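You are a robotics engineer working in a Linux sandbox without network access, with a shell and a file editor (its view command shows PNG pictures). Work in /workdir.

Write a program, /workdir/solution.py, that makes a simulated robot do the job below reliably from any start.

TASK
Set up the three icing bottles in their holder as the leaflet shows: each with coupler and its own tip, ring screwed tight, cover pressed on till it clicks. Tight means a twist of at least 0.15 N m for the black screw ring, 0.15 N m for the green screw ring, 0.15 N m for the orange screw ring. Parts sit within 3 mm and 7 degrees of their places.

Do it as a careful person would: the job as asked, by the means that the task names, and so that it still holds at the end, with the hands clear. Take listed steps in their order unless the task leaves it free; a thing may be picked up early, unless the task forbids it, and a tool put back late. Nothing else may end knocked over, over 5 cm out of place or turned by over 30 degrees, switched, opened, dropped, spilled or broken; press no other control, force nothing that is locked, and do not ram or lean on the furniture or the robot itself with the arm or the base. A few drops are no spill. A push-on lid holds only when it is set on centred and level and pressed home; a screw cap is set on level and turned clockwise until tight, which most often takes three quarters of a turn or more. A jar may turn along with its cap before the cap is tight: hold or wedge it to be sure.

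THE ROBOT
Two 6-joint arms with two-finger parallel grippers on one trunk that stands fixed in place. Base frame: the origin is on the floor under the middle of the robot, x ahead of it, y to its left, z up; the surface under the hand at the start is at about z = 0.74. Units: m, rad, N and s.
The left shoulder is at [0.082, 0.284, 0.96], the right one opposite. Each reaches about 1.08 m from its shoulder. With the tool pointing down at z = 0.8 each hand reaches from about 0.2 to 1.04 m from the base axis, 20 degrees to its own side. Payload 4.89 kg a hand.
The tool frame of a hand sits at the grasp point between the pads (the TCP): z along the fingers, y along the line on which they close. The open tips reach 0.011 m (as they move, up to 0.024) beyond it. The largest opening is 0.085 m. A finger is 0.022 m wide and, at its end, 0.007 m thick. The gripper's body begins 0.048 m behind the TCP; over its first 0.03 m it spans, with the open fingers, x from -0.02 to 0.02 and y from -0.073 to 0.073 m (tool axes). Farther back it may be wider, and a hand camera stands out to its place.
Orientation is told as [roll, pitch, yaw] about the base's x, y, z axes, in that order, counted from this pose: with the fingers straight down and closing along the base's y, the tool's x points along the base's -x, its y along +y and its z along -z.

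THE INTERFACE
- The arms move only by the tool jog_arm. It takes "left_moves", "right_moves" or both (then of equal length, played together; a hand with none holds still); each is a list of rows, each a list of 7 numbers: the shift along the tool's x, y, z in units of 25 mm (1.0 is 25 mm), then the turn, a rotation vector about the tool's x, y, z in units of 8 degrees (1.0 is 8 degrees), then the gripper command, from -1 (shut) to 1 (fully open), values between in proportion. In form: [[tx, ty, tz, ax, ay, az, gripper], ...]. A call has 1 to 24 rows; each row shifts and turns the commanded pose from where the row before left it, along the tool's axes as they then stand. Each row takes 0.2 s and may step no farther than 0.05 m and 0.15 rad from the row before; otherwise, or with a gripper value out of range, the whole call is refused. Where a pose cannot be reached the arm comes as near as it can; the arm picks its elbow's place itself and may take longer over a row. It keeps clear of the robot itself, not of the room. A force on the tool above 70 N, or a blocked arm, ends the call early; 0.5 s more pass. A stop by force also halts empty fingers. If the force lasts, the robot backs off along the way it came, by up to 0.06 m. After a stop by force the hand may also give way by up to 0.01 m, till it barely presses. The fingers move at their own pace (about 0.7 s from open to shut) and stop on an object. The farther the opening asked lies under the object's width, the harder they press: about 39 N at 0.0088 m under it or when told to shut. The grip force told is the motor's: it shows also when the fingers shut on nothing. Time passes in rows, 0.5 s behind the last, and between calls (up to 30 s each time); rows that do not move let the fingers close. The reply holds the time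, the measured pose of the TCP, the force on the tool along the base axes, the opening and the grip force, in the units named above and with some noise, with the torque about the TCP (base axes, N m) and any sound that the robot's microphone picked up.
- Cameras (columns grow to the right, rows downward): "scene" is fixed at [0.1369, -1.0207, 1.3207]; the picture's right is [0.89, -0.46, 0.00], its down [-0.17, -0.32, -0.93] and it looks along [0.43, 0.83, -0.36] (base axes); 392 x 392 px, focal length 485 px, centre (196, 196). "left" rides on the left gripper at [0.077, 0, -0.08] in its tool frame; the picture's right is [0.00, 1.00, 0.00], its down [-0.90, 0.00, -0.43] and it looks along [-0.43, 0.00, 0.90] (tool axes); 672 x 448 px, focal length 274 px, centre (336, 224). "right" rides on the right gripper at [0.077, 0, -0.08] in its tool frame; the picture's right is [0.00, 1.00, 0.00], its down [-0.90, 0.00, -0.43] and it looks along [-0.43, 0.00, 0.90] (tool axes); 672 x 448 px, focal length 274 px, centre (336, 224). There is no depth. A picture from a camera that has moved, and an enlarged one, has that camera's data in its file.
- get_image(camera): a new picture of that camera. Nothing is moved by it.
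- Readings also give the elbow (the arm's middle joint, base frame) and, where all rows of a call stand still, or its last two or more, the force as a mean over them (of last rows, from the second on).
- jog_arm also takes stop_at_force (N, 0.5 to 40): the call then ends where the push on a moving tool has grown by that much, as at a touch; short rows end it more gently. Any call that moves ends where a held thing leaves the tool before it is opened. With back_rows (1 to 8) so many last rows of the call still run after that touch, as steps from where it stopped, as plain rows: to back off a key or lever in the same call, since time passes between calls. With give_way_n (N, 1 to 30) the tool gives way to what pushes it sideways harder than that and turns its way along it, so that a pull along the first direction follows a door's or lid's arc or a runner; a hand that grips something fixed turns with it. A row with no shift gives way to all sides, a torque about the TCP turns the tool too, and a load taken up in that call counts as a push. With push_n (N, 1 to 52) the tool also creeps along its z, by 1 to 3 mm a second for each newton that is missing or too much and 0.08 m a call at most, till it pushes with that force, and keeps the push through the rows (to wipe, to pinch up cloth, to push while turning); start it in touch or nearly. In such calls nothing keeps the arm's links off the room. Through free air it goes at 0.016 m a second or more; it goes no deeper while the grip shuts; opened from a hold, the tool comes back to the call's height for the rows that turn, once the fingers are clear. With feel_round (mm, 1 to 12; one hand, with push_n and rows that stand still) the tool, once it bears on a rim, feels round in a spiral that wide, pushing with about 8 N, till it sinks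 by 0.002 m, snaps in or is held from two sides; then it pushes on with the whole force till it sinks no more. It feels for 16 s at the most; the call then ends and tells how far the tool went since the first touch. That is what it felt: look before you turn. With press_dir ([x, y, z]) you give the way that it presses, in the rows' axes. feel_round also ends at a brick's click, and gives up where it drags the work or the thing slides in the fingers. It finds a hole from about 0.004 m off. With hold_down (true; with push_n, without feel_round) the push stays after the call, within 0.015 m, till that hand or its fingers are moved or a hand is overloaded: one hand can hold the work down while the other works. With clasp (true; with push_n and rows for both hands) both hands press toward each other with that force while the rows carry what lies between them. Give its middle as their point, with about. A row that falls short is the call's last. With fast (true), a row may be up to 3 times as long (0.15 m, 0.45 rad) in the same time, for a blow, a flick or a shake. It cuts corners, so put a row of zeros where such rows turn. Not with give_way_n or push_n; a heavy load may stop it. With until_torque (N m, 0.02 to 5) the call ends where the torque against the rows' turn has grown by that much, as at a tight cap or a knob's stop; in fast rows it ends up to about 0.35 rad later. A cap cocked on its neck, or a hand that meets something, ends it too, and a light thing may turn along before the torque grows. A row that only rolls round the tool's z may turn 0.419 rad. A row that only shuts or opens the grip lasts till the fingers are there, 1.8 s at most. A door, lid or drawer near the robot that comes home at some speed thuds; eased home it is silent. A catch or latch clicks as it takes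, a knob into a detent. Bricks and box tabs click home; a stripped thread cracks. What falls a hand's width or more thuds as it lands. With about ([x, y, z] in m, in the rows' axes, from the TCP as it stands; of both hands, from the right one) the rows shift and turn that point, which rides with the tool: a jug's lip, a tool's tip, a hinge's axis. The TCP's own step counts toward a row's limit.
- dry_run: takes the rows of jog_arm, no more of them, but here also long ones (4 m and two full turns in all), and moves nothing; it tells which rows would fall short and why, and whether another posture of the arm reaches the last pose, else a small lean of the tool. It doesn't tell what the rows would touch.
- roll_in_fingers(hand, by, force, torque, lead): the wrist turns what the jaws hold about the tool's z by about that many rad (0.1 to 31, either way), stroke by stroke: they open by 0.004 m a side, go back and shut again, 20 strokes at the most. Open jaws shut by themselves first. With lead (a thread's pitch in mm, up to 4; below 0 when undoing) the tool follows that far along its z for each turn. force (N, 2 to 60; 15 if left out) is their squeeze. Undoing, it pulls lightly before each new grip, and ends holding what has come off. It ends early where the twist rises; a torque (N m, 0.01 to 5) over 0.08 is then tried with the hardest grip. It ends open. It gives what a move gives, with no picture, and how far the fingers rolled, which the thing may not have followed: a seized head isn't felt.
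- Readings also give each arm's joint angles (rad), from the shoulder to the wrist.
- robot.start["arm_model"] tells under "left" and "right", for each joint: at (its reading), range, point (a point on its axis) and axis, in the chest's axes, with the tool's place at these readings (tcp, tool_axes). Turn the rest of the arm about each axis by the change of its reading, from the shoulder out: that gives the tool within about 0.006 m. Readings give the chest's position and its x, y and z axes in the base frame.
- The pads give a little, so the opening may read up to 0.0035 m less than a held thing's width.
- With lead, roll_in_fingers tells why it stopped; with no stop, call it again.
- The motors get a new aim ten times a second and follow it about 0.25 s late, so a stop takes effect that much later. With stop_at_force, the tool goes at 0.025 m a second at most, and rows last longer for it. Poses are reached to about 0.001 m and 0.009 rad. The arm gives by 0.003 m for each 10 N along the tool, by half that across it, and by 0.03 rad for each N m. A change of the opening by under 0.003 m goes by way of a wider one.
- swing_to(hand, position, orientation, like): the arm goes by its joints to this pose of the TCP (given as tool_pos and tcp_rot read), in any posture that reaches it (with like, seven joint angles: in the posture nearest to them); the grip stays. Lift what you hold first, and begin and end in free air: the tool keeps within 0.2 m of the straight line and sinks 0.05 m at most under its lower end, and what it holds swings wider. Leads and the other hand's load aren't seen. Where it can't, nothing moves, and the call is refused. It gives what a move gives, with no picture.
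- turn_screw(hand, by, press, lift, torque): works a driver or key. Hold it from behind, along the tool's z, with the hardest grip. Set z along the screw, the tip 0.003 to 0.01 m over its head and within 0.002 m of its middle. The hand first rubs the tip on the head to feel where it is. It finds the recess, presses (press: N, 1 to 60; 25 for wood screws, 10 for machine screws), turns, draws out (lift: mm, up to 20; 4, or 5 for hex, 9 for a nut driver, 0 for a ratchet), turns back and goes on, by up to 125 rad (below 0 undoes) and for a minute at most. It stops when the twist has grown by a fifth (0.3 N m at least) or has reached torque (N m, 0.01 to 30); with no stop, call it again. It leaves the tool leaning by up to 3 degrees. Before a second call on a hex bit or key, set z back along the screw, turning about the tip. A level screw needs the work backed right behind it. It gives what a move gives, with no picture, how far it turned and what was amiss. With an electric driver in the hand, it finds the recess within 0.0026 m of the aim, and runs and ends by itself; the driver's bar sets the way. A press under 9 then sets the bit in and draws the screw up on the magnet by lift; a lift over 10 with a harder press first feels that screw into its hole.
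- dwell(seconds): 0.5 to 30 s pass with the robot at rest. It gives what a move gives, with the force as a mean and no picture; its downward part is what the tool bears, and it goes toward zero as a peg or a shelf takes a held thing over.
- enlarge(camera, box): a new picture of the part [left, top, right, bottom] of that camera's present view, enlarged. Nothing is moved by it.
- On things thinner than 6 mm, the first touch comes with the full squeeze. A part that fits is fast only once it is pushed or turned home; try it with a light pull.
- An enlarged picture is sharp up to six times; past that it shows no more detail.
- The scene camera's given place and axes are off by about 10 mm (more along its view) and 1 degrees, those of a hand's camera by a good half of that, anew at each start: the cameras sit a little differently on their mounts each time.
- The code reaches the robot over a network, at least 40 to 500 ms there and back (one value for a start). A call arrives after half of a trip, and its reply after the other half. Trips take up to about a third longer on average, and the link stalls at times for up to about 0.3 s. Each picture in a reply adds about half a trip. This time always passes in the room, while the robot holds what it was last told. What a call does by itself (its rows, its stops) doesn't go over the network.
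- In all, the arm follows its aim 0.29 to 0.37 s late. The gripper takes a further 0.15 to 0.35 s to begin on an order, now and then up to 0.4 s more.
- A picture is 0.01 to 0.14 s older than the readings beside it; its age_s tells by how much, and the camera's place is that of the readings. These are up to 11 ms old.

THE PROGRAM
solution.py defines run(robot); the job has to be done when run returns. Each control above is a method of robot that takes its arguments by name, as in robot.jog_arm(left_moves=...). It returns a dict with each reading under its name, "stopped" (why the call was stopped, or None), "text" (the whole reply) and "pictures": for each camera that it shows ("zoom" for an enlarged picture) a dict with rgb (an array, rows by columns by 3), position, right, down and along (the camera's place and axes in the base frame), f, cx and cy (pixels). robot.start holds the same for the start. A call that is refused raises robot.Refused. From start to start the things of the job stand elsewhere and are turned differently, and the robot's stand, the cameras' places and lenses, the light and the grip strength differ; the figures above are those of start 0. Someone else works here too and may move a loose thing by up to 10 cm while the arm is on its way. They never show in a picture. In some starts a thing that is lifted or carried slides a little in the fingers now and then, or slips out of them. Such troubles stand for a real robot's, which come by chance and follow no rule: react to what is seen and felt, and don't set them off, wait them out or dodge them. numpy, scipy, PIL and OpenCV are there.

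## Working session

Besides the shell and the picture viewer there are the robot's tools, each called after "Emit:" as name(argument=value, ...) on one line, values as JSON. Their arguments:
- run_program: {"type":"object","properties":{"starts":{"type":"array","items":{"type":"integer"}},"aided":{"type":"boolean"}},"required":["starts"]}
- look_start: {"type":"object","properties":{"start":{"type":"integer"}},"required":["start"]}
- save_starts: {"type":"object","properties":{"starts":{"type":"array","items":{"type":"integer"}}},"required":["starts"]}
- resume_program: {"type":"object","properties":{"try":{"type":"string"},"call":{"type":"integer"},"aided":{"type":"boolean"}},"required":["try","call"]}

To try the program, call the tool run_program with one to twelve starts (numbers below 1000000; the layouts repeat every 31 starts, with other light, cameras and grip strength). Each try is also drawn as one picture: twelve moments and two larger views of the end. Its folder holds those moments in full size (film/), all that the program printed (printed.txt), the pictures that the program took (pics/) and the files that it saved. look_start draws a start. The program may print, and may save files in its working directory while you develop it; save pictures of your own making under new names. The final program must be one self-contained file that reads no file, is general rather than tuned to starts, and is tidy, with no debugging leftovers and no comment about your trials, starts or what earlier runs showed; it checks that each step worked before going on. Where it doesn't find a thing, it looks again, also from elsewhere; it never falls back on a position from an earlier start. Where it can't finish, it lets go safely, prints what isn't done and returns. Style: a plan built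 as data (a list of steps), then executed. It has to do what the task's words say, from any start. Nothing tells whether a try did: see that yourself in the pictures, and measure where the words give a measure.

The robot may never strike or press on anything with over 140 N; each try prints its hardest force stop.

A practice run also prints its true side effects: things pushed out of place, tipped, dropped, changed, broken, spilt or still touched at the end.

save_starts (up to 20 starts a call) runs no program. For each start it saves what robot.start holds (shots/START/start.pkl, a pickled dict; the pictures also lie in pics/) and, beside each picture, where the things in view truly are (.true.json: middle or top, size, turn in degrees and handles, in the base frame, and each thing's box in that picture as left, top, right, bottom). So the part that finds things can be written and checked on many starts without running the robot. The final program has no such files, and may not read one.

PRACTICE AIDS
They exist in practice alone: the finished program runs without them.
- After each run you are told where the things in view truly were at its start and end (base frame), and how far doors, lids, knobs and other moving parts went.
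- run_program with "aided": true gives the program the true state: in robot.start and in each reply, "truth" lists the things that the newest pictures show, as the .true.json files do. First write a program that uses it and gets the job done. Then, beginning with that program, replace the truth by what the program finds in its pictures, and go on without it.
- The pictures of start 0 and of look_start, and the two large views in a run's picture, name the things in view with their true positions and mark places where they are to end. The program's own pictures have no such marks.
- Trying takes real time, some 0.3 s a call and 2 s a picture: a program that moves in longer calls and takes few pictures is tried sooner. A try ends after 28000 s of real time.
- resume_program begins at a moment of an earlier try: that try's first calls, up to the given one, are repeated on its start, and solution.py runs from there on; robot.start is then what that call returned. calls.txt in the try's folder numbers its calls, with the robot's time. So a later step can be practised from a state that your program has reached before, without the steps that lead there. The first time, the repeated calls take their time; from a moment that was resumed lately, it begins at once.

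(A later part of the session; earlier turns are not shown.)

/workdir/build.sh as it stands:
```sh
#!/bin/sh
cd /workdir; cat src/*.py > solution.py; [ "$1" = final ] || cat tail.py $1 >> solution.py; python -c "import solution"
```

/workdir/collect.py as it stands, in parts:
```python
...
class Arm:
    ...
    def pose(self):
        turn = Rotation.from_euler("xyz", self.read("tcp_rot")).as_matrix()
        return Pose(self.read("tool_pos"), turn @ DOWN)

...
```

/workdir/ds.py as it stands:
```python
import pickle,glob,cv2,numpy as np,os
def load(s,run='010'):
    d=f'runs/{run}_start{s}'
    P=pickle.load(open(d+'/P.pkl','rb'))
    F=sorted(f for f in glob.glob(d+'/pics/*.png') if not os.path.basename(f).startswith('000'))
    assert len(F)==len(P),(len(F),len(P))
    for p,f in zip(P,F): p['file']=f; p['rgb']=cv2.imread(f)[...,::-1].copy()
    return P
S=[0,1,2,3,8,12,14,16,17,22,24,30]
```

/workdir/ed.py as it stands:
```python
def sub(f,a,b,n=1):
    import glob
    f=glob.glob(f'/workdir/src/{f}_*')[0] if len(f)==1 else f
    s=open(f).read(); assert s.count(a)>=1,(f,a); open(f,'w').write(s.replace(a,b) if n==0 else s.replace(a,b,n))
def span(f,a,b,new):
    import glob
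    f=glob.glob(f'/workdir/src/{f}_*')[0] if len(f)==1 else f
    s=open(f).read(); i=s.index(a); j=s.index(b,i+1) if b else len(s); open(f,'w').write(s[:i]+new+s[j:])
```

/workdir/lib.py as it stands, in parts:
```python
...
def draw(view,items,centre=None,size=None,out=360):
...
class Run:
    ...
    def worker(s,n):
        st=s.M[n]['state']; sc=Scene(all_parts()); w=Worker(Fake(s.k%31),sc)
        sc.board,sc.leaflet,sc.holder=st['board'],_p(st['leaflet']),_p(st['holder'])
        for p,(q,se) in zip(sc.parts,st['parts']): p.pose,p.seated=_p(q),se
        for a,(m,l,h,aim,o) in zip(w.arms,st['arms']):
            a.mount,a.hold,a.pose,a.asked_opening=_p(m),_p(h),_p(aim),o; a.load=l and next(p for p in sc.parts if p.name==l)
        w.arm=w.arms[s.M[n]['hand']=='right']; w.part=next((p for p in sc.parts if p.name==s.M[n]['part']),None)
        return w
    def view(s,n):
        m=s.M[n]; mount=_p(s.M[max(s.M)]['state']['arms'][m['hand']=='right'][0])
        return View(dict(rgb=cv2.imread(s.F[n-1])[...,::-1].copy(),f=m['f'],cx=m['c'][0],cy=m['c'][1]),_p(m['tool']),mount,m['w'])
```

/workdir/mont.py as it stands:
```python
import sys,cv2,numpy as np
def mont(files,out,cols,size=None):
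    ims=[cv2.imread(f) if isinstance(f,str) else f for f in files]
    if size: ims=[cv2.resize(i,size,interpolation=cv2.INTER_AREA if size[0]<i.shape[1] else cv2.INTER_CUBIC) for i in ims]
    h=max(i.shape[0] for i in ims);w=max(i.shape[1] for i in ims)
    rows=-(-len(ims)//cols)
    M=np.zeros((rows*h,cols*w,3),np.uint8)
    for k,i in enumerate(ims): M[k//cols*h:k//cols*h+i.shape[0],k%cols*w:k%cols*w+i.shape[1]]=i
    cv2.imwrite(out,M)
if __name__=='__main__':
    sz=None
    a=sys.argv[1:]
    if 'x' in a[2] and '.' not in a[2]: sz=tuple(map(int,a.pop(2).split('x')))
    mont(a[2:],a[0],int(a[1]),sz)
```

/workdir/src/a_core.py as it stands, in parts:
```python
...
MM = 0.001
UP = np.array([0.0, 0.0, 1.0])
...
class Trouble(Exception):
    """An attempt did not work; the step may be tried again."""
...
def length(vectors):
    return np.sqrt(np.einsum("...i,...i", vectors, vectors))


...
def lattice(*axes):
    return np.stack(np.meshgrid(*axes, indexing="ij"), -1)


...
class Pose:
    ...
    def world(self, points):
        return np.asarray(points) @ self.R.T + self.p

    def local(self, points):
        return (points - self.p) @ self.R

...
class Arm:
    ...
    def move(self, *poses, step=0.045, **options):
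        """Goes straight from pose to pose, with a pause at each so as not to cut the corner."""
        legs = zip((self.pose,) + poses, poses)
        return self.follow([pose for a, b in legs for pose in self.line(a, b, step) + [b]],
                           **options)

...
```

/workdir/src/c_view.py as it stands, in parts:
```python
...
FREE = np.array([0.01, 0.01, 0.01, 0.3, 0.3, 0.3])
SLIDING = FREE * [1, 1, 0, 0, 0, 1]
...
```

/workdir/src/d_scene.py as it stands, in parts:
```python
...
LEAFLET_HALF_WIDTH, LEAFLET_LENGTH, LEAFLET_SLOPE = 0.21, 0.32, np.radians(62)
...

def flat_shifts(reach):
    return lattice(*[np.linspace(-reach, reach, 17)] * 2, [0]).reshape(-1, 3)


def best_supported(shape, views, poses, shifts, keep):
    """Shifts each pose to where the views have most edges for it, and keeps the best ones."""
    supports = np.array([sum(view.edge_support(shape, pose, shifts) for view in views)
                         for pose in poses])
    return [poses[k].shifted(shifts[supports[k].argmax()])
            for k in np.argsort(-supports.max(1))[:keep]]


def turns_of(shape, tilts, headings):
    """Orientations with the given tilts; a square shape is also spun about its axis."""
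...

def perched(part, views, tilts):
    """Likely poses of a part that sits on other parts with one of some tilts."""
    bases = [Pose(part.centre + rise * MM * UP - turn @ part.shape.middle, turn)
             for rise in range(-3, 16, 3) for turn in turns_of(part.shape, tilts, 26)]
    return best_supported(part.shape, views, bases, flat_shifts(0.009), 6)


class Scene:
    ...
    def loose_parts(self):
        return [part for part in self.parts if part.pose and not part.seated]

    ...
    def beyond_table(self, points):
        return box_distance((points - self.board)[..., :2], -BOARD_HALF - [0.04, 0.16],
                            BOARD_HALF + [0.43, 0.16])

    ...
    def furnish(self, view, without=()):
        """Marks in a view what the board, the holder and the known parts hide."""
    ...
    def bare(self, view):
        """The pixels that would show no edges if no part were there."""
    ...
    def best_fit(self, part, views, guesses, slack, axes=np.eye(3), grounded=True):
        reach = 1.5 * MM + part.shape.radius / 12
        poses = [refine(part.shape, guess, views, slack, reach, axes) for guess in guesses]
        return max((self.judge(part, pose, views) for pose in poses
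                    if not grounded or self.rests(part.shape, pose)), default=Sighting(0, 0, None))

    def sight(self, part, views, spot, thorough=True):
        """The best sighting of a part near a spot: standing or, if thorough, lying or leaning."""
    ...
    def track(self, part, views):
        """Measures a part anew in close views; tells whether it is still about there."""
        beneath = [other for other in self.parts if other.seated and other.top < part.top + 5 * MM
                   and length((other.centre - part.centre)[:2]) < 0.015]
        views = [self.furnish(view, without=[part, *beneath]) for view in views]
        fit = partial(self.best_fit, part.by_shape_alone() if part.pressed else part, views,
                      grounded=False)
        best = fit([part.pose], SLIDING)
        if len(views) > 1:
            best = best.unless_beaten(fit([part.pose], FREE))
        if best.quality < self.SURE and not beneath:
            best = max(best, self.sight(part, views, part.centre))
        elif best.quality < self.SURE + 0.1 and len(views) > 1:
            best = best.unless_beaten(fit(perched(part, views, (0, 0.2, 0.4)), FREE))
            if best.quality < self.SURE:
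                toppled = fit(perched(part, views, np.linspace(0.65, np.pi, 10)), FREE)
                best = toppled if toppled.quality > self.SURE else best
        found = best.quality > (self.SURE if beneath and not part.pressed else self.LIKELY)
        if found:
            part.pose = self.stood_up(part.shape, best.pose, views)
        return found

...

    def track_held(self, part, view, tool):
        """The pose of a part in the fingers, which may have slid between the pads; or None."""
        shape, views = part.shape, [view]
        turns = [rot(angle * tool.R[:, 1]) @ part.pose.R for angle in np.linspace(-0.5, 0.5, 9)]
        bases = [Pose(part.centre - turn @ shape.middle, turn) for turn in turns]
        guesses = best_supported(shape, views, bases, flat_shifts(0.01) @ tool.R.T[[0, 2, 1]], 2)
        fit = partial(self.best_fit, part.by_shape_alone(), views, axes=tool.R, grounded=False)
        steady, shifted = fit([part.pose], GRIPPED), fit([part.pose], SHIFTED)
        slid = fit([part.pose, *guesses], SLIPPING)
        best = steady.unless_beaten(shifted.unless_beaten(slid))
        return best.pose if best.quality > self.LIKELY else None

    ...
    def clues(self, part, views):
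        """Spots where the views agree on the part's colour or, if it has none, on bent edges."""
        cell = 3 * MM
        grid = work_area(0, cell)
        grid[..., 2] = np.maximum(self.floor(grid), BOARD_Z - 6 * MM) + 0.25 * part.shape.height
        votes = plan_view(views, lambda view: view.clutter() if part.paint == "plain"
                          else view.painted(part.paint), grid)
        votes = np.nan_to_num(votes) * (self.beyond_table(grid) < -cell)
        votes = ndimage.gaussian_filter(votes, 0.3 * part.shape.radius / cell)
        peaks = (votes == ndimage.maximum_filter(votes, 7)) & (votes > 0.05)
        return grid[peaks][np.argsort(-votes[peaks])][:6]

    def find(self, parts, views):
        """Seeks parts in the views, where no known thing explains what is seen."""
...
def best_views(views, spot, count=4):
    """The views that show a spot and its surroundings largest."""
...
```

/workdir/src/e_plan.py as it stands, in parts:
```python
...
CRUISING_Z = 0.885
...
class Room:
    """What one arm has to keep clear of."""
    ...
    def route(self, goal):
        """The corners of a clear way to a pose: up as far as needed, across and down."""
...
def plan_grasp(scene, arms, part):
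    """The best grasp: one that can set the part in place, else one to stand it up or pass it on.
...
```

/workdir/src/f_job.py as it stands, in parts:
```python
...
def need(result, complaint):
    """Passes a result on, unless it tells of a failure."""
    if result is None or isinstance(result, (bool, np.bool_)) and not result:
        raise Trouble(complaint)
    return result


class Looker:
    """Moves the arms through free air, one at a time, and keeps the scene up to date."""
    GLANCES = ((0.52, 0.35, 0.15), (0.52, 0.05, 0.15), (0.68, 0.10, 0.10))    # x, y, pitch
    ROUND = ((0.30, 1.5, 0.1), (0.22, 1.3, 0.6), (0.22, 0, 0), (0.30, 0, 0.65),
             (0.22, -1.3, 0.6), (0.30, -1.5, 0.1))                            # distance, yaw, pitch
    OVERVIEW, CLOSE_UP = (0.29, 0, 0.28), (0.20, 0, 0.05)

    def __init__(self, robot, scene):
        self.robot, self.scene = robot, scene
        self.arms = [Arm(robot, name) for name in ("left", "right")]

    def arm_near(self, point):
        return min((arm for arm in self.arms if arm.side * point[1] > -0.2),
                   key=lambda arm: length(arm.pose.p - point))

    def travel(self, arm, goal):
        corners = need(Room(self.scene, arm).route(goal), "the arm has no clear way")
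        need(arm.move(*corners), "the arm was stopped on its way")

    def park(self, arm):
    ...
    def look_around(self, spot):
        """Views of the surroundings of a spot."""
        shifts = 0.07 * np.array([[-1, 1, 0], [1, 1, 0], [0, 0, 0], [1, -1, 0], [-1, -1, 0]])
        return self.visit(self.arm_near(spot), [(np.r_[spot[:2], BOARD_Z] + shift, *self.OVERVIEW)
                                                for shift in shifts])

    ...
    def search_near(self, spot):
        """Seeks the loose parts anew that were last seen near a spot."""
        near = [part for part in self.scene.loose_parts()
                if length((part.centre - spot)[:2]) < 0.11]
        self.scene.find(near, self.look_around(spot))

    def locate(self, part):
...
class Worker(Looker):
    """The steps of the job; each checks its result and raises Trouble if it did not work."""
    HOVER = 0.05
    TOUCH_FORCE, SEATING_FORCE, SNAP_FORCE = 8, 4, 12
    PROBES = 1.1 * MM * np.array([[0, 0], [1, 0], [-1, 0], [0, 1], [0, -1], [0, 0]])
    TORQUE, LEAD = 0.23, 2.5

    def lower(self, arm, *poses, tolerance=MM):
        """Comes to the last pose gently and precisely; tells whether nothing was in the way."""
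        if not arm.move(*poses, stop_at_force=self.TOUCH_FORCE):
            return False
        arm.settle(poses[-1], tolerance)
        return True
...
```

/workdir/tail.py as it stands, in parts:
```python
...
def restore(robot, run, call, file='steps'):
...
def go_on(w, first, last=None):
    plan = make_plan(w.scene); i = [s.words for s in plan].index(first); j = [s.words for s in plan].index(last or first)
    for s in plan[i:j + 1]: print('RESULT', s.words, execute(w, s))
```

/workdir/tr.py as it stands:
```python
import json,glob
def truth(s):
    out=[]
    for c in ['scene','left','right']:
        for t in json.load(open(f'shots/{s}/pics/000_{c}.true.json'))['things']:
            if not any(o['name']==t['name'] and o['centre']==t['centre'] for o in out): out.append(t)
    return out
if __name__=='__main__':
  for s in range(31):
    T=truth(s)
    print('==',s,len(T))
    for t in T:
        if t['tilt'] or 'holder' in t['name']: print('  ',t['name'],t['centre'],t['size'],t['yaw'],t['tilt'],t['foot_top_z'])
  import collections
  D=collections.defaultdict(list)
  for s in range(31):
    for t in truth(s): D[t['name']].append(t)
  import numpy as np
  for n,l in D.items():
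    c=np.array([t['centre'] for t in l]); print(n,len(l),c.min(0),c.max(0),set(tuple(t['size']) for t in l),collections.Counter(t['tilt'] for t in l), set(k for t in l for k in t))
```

```bash
cd /workdir && cat > t_.py <<'E'
from lib import *
R=Run('028_start1')
R.F=sorted(R.F,key=lambda f:int(os.path.basename(f).split('_')[0]))
w=R.worker(234); sc=w.scene
print('leaflet',sc.leaflet.p*1e3, np.degrees(sc.leaflet.yaw))
V=[R.view(n) for n in range(217,235)]
part=sc.part('ring',-1)
T=[t for n in range(217,235) for t in R.M[n]['truth'] if 'black screw' in t['name']][0]; print(T)
c=np.array(T['centre']); print('in leaflet',sc.leaflet.local(c)*1e3)
for v in V: sc.furnish(v,without=[part]).explained |= ~sc.bare(v)
cl=sc.clues(part,V); print(cl*1e3)
near=best_views(V,c); print(len(near))
for spot in [c,*cl]:
    if length((spot-c)[:2])<.05:
        s=sc.sight(part,near,spot); print(spot*1e3,s.quality,s.pose and (s.pose.world(part.shape.middle)*1e3,np.degrees(s.pose.tilt)))
s=sc.sight(part,near,c)
ims=[draw(v,[(part.shape,s.pose)] if s.pose else [],c,.05,300) for v in near]
ims+=[draw(v,[],c,.05,300) for v in near]
cv2.imwrite('v/a.png',np.vstack([np.hstack(ims[:len(near)]),np.hstack(ims[len(near):])]))
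print([t['centre'] for n in range(329,420) if n in R.M for t in R.M[n]['truth'] if 'orange screw' in t['name']][:3])
E
python t_.py
```

```text
leaflet [ 892. -160.  747.] 4.000000002401491
{'name': 'black screw ring', 'centre': [0.729, -0.185, 0.876], 'size': [0.037, 0.037, 0.022], 'yaw': 58.0, 'tilt': 85, 'foot_top_z': [0.849, 0.903]}
in leaflet [ 36.74 -13.57 205.67]
[[ 966.  -184.   751.5]
 [ 942.    26.   751.5]
 [1062.    62.   751.5]
 [1071.   -91.   751.5]
 [1002.  -103.   751.5]
 [ 966.  -301.   751.5]]
3
[ 729. -185.  876.] 0.2852751312209713 (array([ 721.39, -195.7 ,  802.06]), np.float64(89.99999999998401))
[[0.499, -0.086, 0.763], [-0.062, 0.156, 0.057], [-0.062, 0.156, 0.057]]
```

```bash
cd /workdir && cat > t_.py <<'E'
from lib import *
R=Run('028_start1')
last=None
for n in range(198,330):
    for t in R.M[n]['truth']:
        if 'black screw' in t['name'] and t['centre']!=last: last=t['centre']; print(n,R.M[n]['call'],t['centre'],t['tilt'],t['yaw'],t['foot_top_z'])
E
python t_.py; sed -n 572,600p runs/028_start1/o.txt | cut -c1-150
```

```text
198 610 [0.808, -0.217, 0.758] 26 12.0 [0.738, 0.777]
202 626 [0.729, -0.185, 0.876] 85 58.0 [0.849, 0.903]
320 891 [0.731, -0.185, 0.875] 90 62.0 [0.849, 0.902]
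323 910 [0.888, -0.234, 0.761] 52 53.0 [0.733, 0.789]
t c616 p201 1050s still True 0.78  TRUE black screw  [0.2 0.1 0.4] t26
. c617 p201 1053s jog_arm r {'stop_at_force': 8} [814.3 -215.9 772.0] F[0.4 -0.6 0.1] M[0.01 -0.01 -0.01] w52.7   
. c618 p201 1054s swing_to r {} [815.1 -216.8 771.0] F[-0.2 0.4 0.7] M[-0.01 0.01 0.01] w52.7    err[0.5 0.2 -0.1]
. c619 p201 1055s jog_arm r {} [814.7 -217.4 771.2] F[0.3 0.1 0.3] M[0.04 -0.01 -0.01] w37.2   
. c620 p201 1057s jog_arm r {} [814.4 -215.9 820.7] F[0.5 -0.1 -0.1] M[0.01 0.0 -0.05] w37.2   
. c621 p201 1060s jog_arm r {} [711.9 -175.7 940.5] F[0.3 0.9 -0.1] M[0.0 0.0 -0.02] w42.2   
. c622 p201 1061s jog_arm r {} [712.0 -175.6 940.4] F[0.2 0.4 0.5] M[-0.01 -0.03 0.0] w29.9   
DROP way black ring [712.0 -175.6 940.4]
fit the black ring: the arm was stopped on its way
. c623 p201 1062s jog_arm r {} [712.0 -175.6 940.4] F[-0.1 -0.2 0.5] M[0.04 -0.03 0.0] w45.9   
. c624 p201 1064s jog_arm r {} [711.8 -176.0 990.8] F[-0.1 0.1 -0.5] M[-0.01 -0.04 -0.02] w45.9   
. c625 p201 1066s jog_arm r {} [707.8 -230.7 961.6] F[-0.6 -0.1 0.0] M[0.01 0.02 -0.01] w84.7   
. c627 p202 1069s jog_arm r {} [706.1 -121.4 961.3] F[-0.5 0.2 -0.2] M[-0.03 -0.02 -0.02] w84.7   
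t c628 p203 1069s track black ring False 2 0.28 0.32 max0.45 [711.5 -176.0 849.5] t0.0 d[0.0 0.0 0.0]   TRUE tip coupler [-0.5 0.0 -5.5] t0
. c629 p203 1075s jog_arm r {} [646.7 -106.1 939.7] F[-0.1 -0.1 0.8] M[0.01 -0.04 -0.02] w84.7   
. c631 p204 1078s jog_arm r {} [784.5 -106.0 939.9] F[0.9 0.5 -0.2] M[-0.01 -0.02 0.01] w84.7   
. c633 p205 1080s jog_arm r {} [716.6 -175.8 940.0] F[-0.5 0.4 0.6] M[-0.01 0.02 -0.02] w84.7   
. c635 p206 1083s jog_arm r {} [785.4 -245.7 941.1] F[-0.8 0.7 0.8] M[-0.01 0.0 0.0] w84.7   
. c637 p207 1085s jog_arm r {} [645.7 -246.9 938.9] F[0.5 0.0 0.4] M[0.0 0.0 0.0] w84.7   
t c638 p208 1085s find 5 5cpu [('black ring', '[474.4 -211.3 768.7] t65.1')]
. c639 p208 1093s jog_arm r {} [459.7 -265.8 884.4] F[0.2 -0.3 1.0] M[-0.01 0.02 -0.01] w84.7   
. c641 p209 1096s jog_arm r {} [460.0 -156.8 886.1] F[-0.4 0.3 0.1] M[0.01 0.01 0.01] w84.7   
t c642 p210 1096s track black ring False 2 0.05 0.11 max0.31 [474.4 -211.3 768.7] t65.1 d[0.0 0.0 0.0]   TRUE black tip co [-19.5 9.3 -16.4] t0
. c643 p210 1100s jog_arm r {} [706.9 -230.4 962.2] F[-0.1 -0.2 0.2] M[0.05 -0.04 0.01] w84.7   
. c645 p211 1102s jog_arm r {} [707.4 -120.9 960.4] F[0.7 0.7 -0.4] M[0.01 0.0 0.01] w84.7   
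t c646 p212 1102s track black ring False 2 0.34 0.32 max0.42 [711.5 -176.0 849.5] t0.0 d[0.0 0.0 0.0]   TRUE tip coupler [-0.5 0.0 -5.5] t0
. c647 p212 1109s jog_arm r {} [624.6 -235.2 961.8] F[0.2 -0.2 -0.2] M[0.0 0.02 0.0] w84.7   
. c649 p213 1111s jog_arm r {} [622.2 -124.5 961.8] F[0.3 0.6 0.3] M[-0.01 0.02 0.01] w84.7   
t c650 p214 1111s track black ring False 2 0.00 0.02 max0.03 [627.4 -179.8 849.5] t0.0 d[0.0 0.0 0.0]   TRUE tip coupler [-0.4 -0.2 -5.5] t0
```

```bash
cd /workdir && cat > e_.py <<'E'
from ed import *
sub('d','''def flat_shifts(reach):
    return lattice(*[np.linspace(-reach, reach, 17)] * 2, [0]).reshape(-1, 3)
''','''def flat_shifts(reach, count=17):
    return lattice(*[np.linspace(-reach, reach, count)] * 2, [0]).reshape(-1, 3)
''')
sub('d','''def perched(part, views, tilts):
    """Likely poses of a part that sits on other parts with one of some tilts."""
    bases = [Pose(part.centre + rise * MM * UP - turn @ part.shape.middle, turn)
             for rise in range(-3, 16, 3) for turn in turns_of(part.shape, tilts, 26)]
    return best_supported(part.shape, views, bases, flat_shifts(0.009), 6)
''','''def perched(part, views, tilts, reach):
    """Likely poses of a part that sits on other parts, within reach of where it was expected."""
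    bases = [Pose(part.centre + rise * UP - turn @ part.shape.middle, turn)
             for rise in np.arange(-3 * MM, reach + 7 * MM, 3 * MM)
             for turn in turns_of(part.shape, tilts, 26)]
    return best_supported(part.shape, views, bases, flat_shifts(reach, int(1.9 * reach / MM)), 6)
''')
sub('d','perched(part, views, (0, 0.2, 0.4)), FREE','perched(part, views, (0, 0.2, 0.4), 0.009), FREE')
sub('d','perched(part, views, np.linspace(0.65, np.pi, 10)), FREE','perched(part, views, np.linspace(0.65, np.pi, 10), 0.02), FREE')
sub('d','''        votes = np.nan_to_num(votes) * (self.beyond_table(grid) < -cell)
''','''        _, aside, ahead = np.moveaxis(self.leaflet.local(grid), -1, 0)
        in_sight = (ahead > 0) | (abs(aside) > LEAFLET_HALF_WIDTH)
        votes = np.nan_to_num(votes) * (self.beyond_table(grid) < -cell) * in_sight
''')
sub('d','''    def track_held(self''','''    def is_gone(self, part, views):
        """Whether wide views show the spot where a part was, but not the part."""
        near = best_views(views, part.centre)
        sighting = self.best_fit(part, near, [part.pose] if near else [], SLIDING, grounded=False)
        return len(near) > 1 and sighting.quality < self.LIKELY

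    def track_held(self''')
sub('f','''        """Seeks the loose parts anew that were last seen near a spot."""
        near = [part for part in self.scene.loose_parts()
                if length((part.centre - spot)[:2]) < 0.11]
        self.scene.find(near, self.look_around(spot))
''','''        """Seeks the loose parts anew that were near a spot, or a bit farther and are gone."""
        scene, views = self.scene, self.look_around(spot)
        distances = {part: length((part.centre - spot)[:2]) for part in scene.loose_parts()}
        scene.find([part for part, distance in distances.items()
                    if distance < 0.11 or distance < 0.22 and scene.is_gone(part, views)], views)
''')
sub('f','''        corners = need(Room(self.scene, arm).route(goal), "the arm has no clear way")
        need(arm.move(*corners), "the arm was stopped on its way")
''','''        """Takes a clear way to a pose; down among the loose parts it goes gently."""
        corners = need(Room(self.scene, arm).route(goal), "the arm has no clear way")
        low = goal.p[2] < CRUISING_Z
        need(arm.move(*(corners[:-1] if low else corners)), "the arm was stopped on its way")
        if low and not arm.move(goal, stop_at_force=self.TOUCH_FORCE):
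            if arm.move(corners[-2]) and not arm.load:
                self.search_near(goal.p)
            raise Trouble("the hand was stopped on its way down")
''')
sub('f','''    OVERVIEW, CLOSE_UP = (0.29, 0, 0.28), (0.20, 0, 0.05)
''','''    OVERVIEW, CLOSE_UP = (0.29, 0, 0.28), (0.20, 0, 0.05)
    TOUCH_FORCE = 8
''')
sub('f','''    TOUCH_FORCE, SEATING_FORCE, SNAP_FORCE = 8, 4, 12
''','''    SEATING_FORCE, SNAP_FORCE = 4, 12
''')
E
python e_.py && cat > t_.py <<'E'
from lib import *
def opened(name):
    R=Run(name); R.F=sorted(R.F,key=lambda f:int(os.path.basename(f).split('_')[0])); return R
R=opened('028_start1')
w=R.worker(203); sc=w.scene; part=sc.part('ring',-1); t=time.time()
V=[R.view(202),R.view(203)]
print(sc.track(part,V),part.centre*1e3,np.degrees(part.pose.tilt),time.time()-t)
g=plan_grasp(sc,w.arms,part); print(g and (g.tool.p*1e3,g.tool.R,g.width))
ims=[draw(v,[(part.shape,part.pose)],part.centre,.04,400) for v in V]
w=R.worker(358); sc=w.scene; part=sc.part('ring',-1)
V=[R.view(n) for n in range(341,359)]
sc.find([part],V); print(part.pose and (part.centre*1e3,np.degrees(part.pose.tilt)))
g=plan_grasp(sc,w.arms,part); print(g and (g.tool.p*1e3,g.tool.R,g.width))
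ims+=[draw(best_views(V,part.centre+[0,0,.03])[0],[(part.shape,part.pose)],part.centre,.04,400)]
cv2.imwrite('v/a.png',np.hstack(ims))
R=opened('028_start20'); w=R.worker(57); sc=w.scene; V=[R.view(n) for n in range(53,58)]
for p in sc.loose_parts():
    d=length((p.centre-[.716,-.01,0])[:2]); near=best_views(V,p.centre)
    if d<.3: print(p.name,round(d,2),sc.is_gone(p,V),len(near),round(sc.best_fit(p,near,[p.pose],SLIDING,grounded=False).quality,2))
E
python t_.py
```

```text
True [ 728.76 -185.34  876.25] 85.84967947105982 14.667164325714111
(array([ 738.61, -190.41,  887.49]), array([[-0.56,  0.46, -0.69],
       [ 0.29,  0.89,  0.35],
       [ 0.78,  0.  , -0.63]]), np.float64(0.0362))
(array([ 887.99, -233.82,  761.04]), np.float64(52.509934343829215))
(array([ 878.05, -231.18,  775.98]), array([[-0.93, -0.05,  0.38],
       [-0.12,  0.98, -0.17],
       [-0.36, -0.21, -0.91]]), np.float64(0.0362))
green bottle 0.0 True 4 0.0
orange bottle 0.12 True 3 0.14
black ring 0.27 False 3 0.76
gold grass tip 0.21 False 3 0.72
pink star tip 0.13 False 4 0.56
coupler for the black bottle 0.23 False 4 0.69
coupler for the green bottle 0.15 False 4 0.76
coupler for the orange bottle 0.2 False 3 0.73
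silver round tip 0.29 False 2 0.72
```

```bash
cd /workdir && grep '^#' runs/028_start1/o.txt | tail -8; cat > x.py <<'E'
def _run(robot):
    t = robot.start['time_s']
    if t < 400:
        w = restore(robot, '028_start20', 134, 'meta'); go_on(w, 'fit the green bottle')
    elif t < 1200:
        w = restore(robot, '028_start1', 626, 'meta'); go_on(w, 'fit the black ring', 'screw the black ring tight')
    else:
        w = restore(robot, '028_start1', 910, 'meta'); go_on(w, 'fit the black ring')
E
./build.sh x.py
```

```text
# c563 p181 971s fit the pink star tip real 710 cpu 71
# c606 p196 1034s fit the black ring real 759 cpu 74
# c842 p306 1471s fit the green ring real 1097 cpu 165
# c893 p321 1556s screw the green ring tight real 1161 cpu 167
# c912 p324 1674s fit the orange ring real 1260 cpu 167
# c1128 p424 2083s fit the green cover real 1669 cpu 261
# c1168 p434 2148s take the hands away real 1725 cpu 264
# c1169 p434 2152s end real 1728
```

Emit:
resume_program(try="028_start1", call=626, aided=true)

```text
start 1: the program ran to its end; ended at 1288 s after 71 calls; force stops 0; side effects: none; picture: runs/029_start1/film.png
truly, at the start (base frame, m): bottle holder middle [0.627, -0.18, 0.768], turned -177.0 degrees; black icing bottle middle [0.58, 0.211, 0.798], turned -11.0 degrees; tip coupler middle [0.76, 0.236, 0.763], turned 142.0 degrees; silver round tip middle [0.522, -0.328, 0.769], turned 72.0 degrees; green icing bottle middle [0.739, 0.052, 0.798], turned 56.0 degrees; tip coupler middle [0.587, 0.31, 0.753], turned -108.0 degrees; gold grass tip middle [0.522, -0.476, 0.765], turned -109.0 degrees; orange icing bottle middle [0.511, 0.093, 0.798], turned -59.0 degrees; tip coupler middle [0.808, -0.062, 0.753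], turned -98.0 degrees; pink star tip middle [0.77, -0.329, 0.769], turned -116.0 degrees; black screw ring middle [0.808, -0.217, 0.758], turned 12.0 degrees; black tip cover middle [0.445, -0.202, 0.757], turned 98.0 degrees; green screw ring middle [0.712, -0.028, 0.763], turned -14.0 degrees; green tip cover middle [0.593, -0.341, 0.769], turned -31.0 degrees; orange screw ring middle [0.499, -0.086, 0.763], turned -26.0 degrees; orange tip cover middle [0.583, -0.407, 0.769], turned -77.0 degrees
truly, at the end (base frame, m): bottle holder middle [0.627, -0.18, 0.768], turned -177.0 degrees; black icing bottle middle [0.711, -0.176, 0.806], turned 3.0 degrees; tip coupler middle [0.711, -0.176, 0.855], turned -23.0 degrees; silver round tip middle [0.711, -0.176, 0.871], turned -27.0 degrees; green icing bottle middle [0.628, -0.18, 0.806], turned 3.0 degrees; tip coupler middle [0.627, -0.18, 0.855], turned -24.0 degrees; gold grass tip middle [0.628, -0.179, 0.867], turned -122.0 degrees; orange icing bottle middle [0.544, -0.184, 0.806], turned -87.0 degrees; tip coupler middle [0.544, -0.185, 0.855], turned 44.0 degrees; pink star tip middle [0.544, -0.185, 0.871], turned -128.0 degrees; black screw ring middle [0.711, -0.176, 0.853], turned -14.0 degrees; black tip cover middle [0.445, -0.202, 0.757], turned 98.0 degrees; green screw ring middle [0.712, -0.028, 0.763], turned -14.0 degrees; green tip cover middle [0.593, -0.341, 0.769], turned -31.0 degrees; orange screw ring middle [0.499, -0.086, 0.763], turned -26.0 degrees; orange tip cover middle [0.583, -0.407, 0.769], turned -77.0 degrees
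```

```bash
cd /workdir && grep -v '^\.' runs/029_start1/o.txt | cut -c1-150 | head -30
```

```text
# c0 p0 0s fit the black ring real 0 cpu 1
t c4 p2 1071s track black ring True 2 0.33 0.31 max0.77 [719.1 -180.2 876.0] t85.8 d[7.6 -4.2 26.5]   TRUE black screw  [0.2 0.2 -0.8] t85
t c8 p4 1095s track black ring True 2 0.81 0.79 [718.9 -180.3 876.0] t85.8 d[-0.2 -0.0 -0.0]   TRUE black screw  [0.4 0.3 -0.8] t85
g c8 p4 1095s grasp black ring right direct=False lean51 hold-35 open53 [738.5 -190.4 888.1]
t c10 p5 1100s still True 0.85  TRUE black screw  [0.4 0.3 -0.8] t85
t c23 p7 1128s track black ring True 2 0.54 0.81 [590.0 -17.8 752.0] t0.0 d[1.0 -0.6 -2.8]   TRUE black screw  [-0.0 -0.2 -0.0] t0
t c27 p9 1133s track black ring True 2 0.84 0.85 [590.2 -17.9 752.0] t0.0 d[0.2 -0.1 -0.0]   TRUE black screw  [-0.2 -0.1 -0.0] t0
g c27 p9 1133s grasp black ring right direct=True lean0 hold-0 open53 [590.2 -17.9 778.1]
t c30 p10 1140s still True 0.84  TRUE black screw  [-0.2 -0.1 -0.0] t0
t c36 p11 1151s holder True [0.96 0.24] [-0.15 0.02 -0.0] 0.09
t c37 p12 1151s track black bottle True 1 0.82 [711.7 -176.0 760.0] t0.0 d[0.4 -0.1 0.0] seat[0.9 -0.2 -0.0]  TRUE black icing  [0.3 -0.0 0.0] t0
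t c38 p13 1151s held black ring 0.74 0.76 max0.77 d[0.28 -0.08 0.0] ax[0.1 -0.0 -57.3]  TRUE black screw  [0.2 -0.2 0.1] t0
- c46 p13 1163s jog_arm r {'push_n': 4} [712.0 -175.8 875.7] F[-1.1 0.1 5.0] M[-0.04 0.04 -0.01] w37.1   
t c52 p15 1170s track black ring True 2 0.85 0.85 [711.4 -175.8 849.5] t0.0 d[-0.3 0.2 -0.0]   TRUE black screw  [0.6 -0.2 -0.5] t0
RESULT fit the black ring True
# c52 p15 1170s screw the black ring tight real 81 cpu 24
t c54 p16 1173s holder True [0.96 0.24] [-0.03 -0.25 -0.0] 0.07
- c59 p16 1212s roll_in_fingers r {'by': 8} [710.9 -176.0 869.3] F[-0.2 0.4 -0.3] M[0.0 -0.03 -0.01] w55.3 7.994  
- c62 p16 1249s roll_in_fingers r {'by': 8} [711.0 -175.5 869.5] F[-0.3 -0.2 0.0] M[0.0 -0.02 -0.01] w55.2 7.994  
! c65 p16 1281s roll_in_fingers r {'by': 8} [710.7 -175.6 870.9] F[0.7 -1.2 -1.4] M[0.0 -0.01 0.01] w54.3 2.915  the twist at the wrist rose to the to
t c71 p18 1288s track black ring True 2 0.84 0.85 [711.0 -175.7 842.0] t0.0 d[-0.7 0.5 -0.0] seat[-0.7 0.5 -7.5]  TRUE black screw  [0.0 -0.3 0.0] t0
RESULT screw the black ring tight True
# c71 p18 1288s end real 167
```

Emit:
resume_program(try="028_start1", call=910, aided=true)

```text
start 1: the program ran to its end; ended at 1871 s after 99 calls; force stops 0; side effects: none; picture: runs/030_start1/film.png
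truly, at the start (base frame, m): bottle holder middle [0.627, -0.18, 0.768], turned -177.0 degrees; black icing bottle middle [0.58, 0.211, 0.798], turned -11.0 degrees; tip coupler middle [0.76, 0.236, 0.763], turned 142.0 degrees; silver round tip middle [0.522, -0.328, 0.769], turned 72.0 degrees; green icing bottle middle [0.739, 0.052, 0.798], turned 56.0 degrees; tip coupler middle [0.587, 0.31, 0.753], turned -108.0 degrees; gold grass tip middle [0.522, -0.476, 0.765], turned -109.0 degrees; orange icing bottle middle [0.511, 0.093, 0.798], turned -59.0 degrees; tip coupler middle [0.808, -0.062, 0.753], turned -98.0 degrees; pink star tip middle [0.77, -0.329, 0.769], turned -116.0 degrees; black screw ring middle [0.808, -0.217, 0.758], turned 12.0 degrees; black tip cover middle [0.445, -0.202, 0.757], turned 98.0 degrees; green screw ring middle [0.712, -0.028, 0.763], turned -14.0 degrees; green tip cover middle [0.593, -0.341, 0.769], turned -31.0 degrees; orange screw ring middle [0.499, -0.086, 0.763], turned -26.0 degrees; orange tip cover middle [0.583, -0.407, 0.769], turned -77.0 degrees
truly, at the end (base frame, m): bottle holder middle [0.627, -0.18, 0.768], turned -177.0 degrees; black icing bottle middle [0.712, -0.176, 0.806], turned 3.0 degrees; tip coupler middle [0.712, -0.175, 0.855], turned -21.0 degrees; silver round tip middle [0.712, -0.175, 0.871], turned -33.0 degrees; green icing bottle middle [0.627, -0.18, 0.806], turned 3.0 degrees; gold grass tip middle [0.627, -0.18, 0.867], turned -123.0 degrees; orange icing bottle middle [0.544, -0.184, 0.806], turned -87.0 degrees; pink star tip middle [0.544, -0.185, 0.871], turned -128.0 degrees; black screw ring middle [0.712, -0.176, 0.86], turned 76.0 degrees; black tip cover middle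 [0.445, -0.202, 0.757], turned 98.0 degrees; green screw ring middle [0.627, -0.18, 0.853], turned -43.0 degrees; green tip cover middle [0.593, -0.341, 0.769], turned -31.0 degrees; orange screw ring middle [0.499, -0.086, 0.763], turned -26.0 degrees; orange tip cover middle [0.583, -0.407, 0.769], turned -77.0 degrees; icing board middle [0.63, -0.092, 0.746], turned -90.0 degrees; icing leaflet middle [0.987, -0.153, 0.873], turned -86.0 degrees
```

```bash
cd /workdir && grep -v '^\.' runs/030_start1/o.txt | grep -v '^t' | cut -c1-150 | head; sed -i "s/'028_start20', 134/'028_start20', 164/" x.py && ./build.sh x.py
```

```text
# c0 p0 0s fit the black ring real 0 cpu 1
g c54 p26 1795s grasp black ring right direct=False lean23 hold30 open53 [878.4 -231.5 776.1]
g c74 p31 1834s grasp black ring right direct=True lean0 hold-0 open53 [609.6 -17.0 778.1]
- c93 p35 1864s jog_arm r {'push_n': 4} [711.7 -175.4 875.3] F[-1.2 0.2 2.9] M[-0.02 0.07 0.01] w36.2   
RESULT fit the black ring True
# c99 p37 1871s end real 146
```

Emit:
resume_program(try="028_start20", call=164, aided=true)

```text
start 20: the program ran to its end; ended at 568 s after 110 calls; force stops 0; side effects: none; picture: runs/031_start20/film.png
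truly, at the start (base frame, m): bottle holder middle [0.68, -0.092, 0.768], turned -90.0 degrees; black icing bottle middle [0.842, 0.241, 0.798], turned -77.0 degrees; tip coupler middle [0.862, -0.057, 0.751], turned -121.0 degrees; silver round tip middle [0.801, -0.289, 0.769], turned 149.0 degrees; green icing bottle middle [0.787, 0.153, 0.798], turned 155.0 degrees; tip coupler middle [0.749, 0.214, 0.763], turned 43.0 degrees; gold grass tip middle [0.531, -0.106, 0.765], turned -133.0 degrees; orange icing bottle middle [0.784, 0.084, 0.798], turned -79.0 degrees; tip coupler middle [0.529, 0.068, 0.763], turned -28.0 degrees; pink star tip middle [0.791, -0.117, 0.769], turned -146.0 degrees; black screw ring middle [0.535, -0.211, 0.763], turned -118.0 degrees; black tip cover middle [0.709, -0.401, 0.769], turned -63.0 degrees; green screw ring middle [0.86, -0.316, 0.757], turned 51.0 degrees; green tip cover middle [0.567, -0.437, 0.769], turned -18.0 degrees; orange screw ring middle [0.741, -0.315, 0.763], turned -100.0 degrees; orange tip cover middle [0.749, -0.504, 0.757], turned 124.0 degrees
truly, at the end (base frame, m): bottle holder middle [0.68, -0.092, 0.768], turned -90.0 degrees; black icing bottle middle [0.68, -0.008, 0.806], turned -91.0 degrees; tip coupler middle [0.862, -0.057, 0.751], turned -121.0 degrees; silver round tip middle [0.801, -0.289, 0.769], turned 149.0 degrees; green icing bottle middle [0.681, -0.092, 0.806], turned 180.0 degrees; tip coupler middle [0.749, 0.214, 0.763], turned 43.0 degrees; gold grass tip middle [0.531, -0.106, 0.765], turned -133.0 degrees; orange icing bottle middle [0.601, 0.183, 0.798], turned -10.0 degrees; tip coupler middle [0.529, 0.068, 0.763], turned -28.0 degrees; pink star tip middle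 [0.791, -0.117, 0.769], turned -146.0 degrees; black screw ring middle [0.535, -0.211, 0.763], turned -118.0 degrees; black tip cover middle [0.709, -0.401, 0.769], turned -63.0 degrees; green screw ring middle [0.86, -0.316, 0.757], turned 51.0 degrees; green tip cover middle [0.567, -0.437, 0.769], turned -18.0 degrees; orange screw ring middle [0.741, -0.315, 0.763], turned -100.0 degrees; orange tip cover middle [0.749, -0.504, 0.757], turned 124.0 degrees
```

```bash
cd /workdir && grep -v '^\.' runs/031_start20/o.txt | grep -v 'track' | cut -c1-220 | head -20
```

```text
# c0 p0 0s fit the green bottle real 0 cpu 0
g c8 p4 349s grasp green bottle left direct=False lean10 hold-80 open60 [818.1 40.8 782.9]
! c10 p4 356s jog_arm l {'stop_at_force': 8} [817.5 40.6 855.8] F[-0.5 -0.8 3.0] M[0.01 0.05 0.03] w60.2   stopped in row 2 (left hand): the force on the tool changed by as much as was asked; the commanded pose now lies 
t c21 p9 371s find 5 3cpu [('green bottle', '[757.2 55.8 773.8] t90.0'), ('orange bottle', '[819.5 96.0 752.0] t0.0'), ('coupler for t', '[861.9 -57.1 740.0] t0.0')]
fit the green bottle: the hand was stopped on its way down
g c29 p13 386s grasp green bottle None
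g c33 p15 398s grasp orange bottle left direct=True lean0 hold-0 open60 [819.5 95.9 818.1]
t c36 p16 407s still True 0.76  TRUE orange icing [0.5 0.1 0.0] t0
g c53 p20 443s grasp green bottle left direct=False lean10 hold-80 open60 [813.3 41.8 783.8]
t c56 p21 451s still True 0.61  TRUE green icing  [0.1 0.4 0.2] t90
g c73 p25 491s grasp green bottle right direct=True lean0 hold-0 open60 [563.8 -34.1 818.1]
t c78 p26 514s still True 0.82  TRUE green icing  [0.2 0.1 -0.0] t0
t c84 p27 526s holder True [0.9 0.62] [0.4 -0.22 -0.0] 0.12
t c85 p28 526s held green bottle 0.85 0.86 max0.86 d[-0.05 0.03 0.0] ax[0.0 0.0 -57.3]  TRUE green icing  [0.3 -0.3 -0.0] t0
- c101 p28 549s jog_arm r {'push_n': 4} [679.8 -92.0 833.9] F[0.3 0.5 -1.8] M[-0.02 -0.03 0.01] w43.8   
- c102 p28 552s jog_arm r {'push_n': 4} [680.2 -91.6 826.3] F[-0.6 0.0 2.4] M[0.09 0.1 0.04] w43.8   
- c103 p28 555s jog_arm r {'push_n': 4} [680.2 -91.6 826.3] F[-0.9 -0.5 2.0] M[0.09 0.1 0.01] w43.8   
- c104 p28 558s jog_arm r {'push_n': 4} [680.2 -91.6 826.3] F[-0.5 0.6 3.1] M[0.04 0.09 -0.03] w43.8   
RESULT fit the green bottle True
# c110 p30 568s end real 135
```

```bash
cd /workdir && awk 'length>100' src/*.py; ./build.sh
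```

```text
(no output)
```

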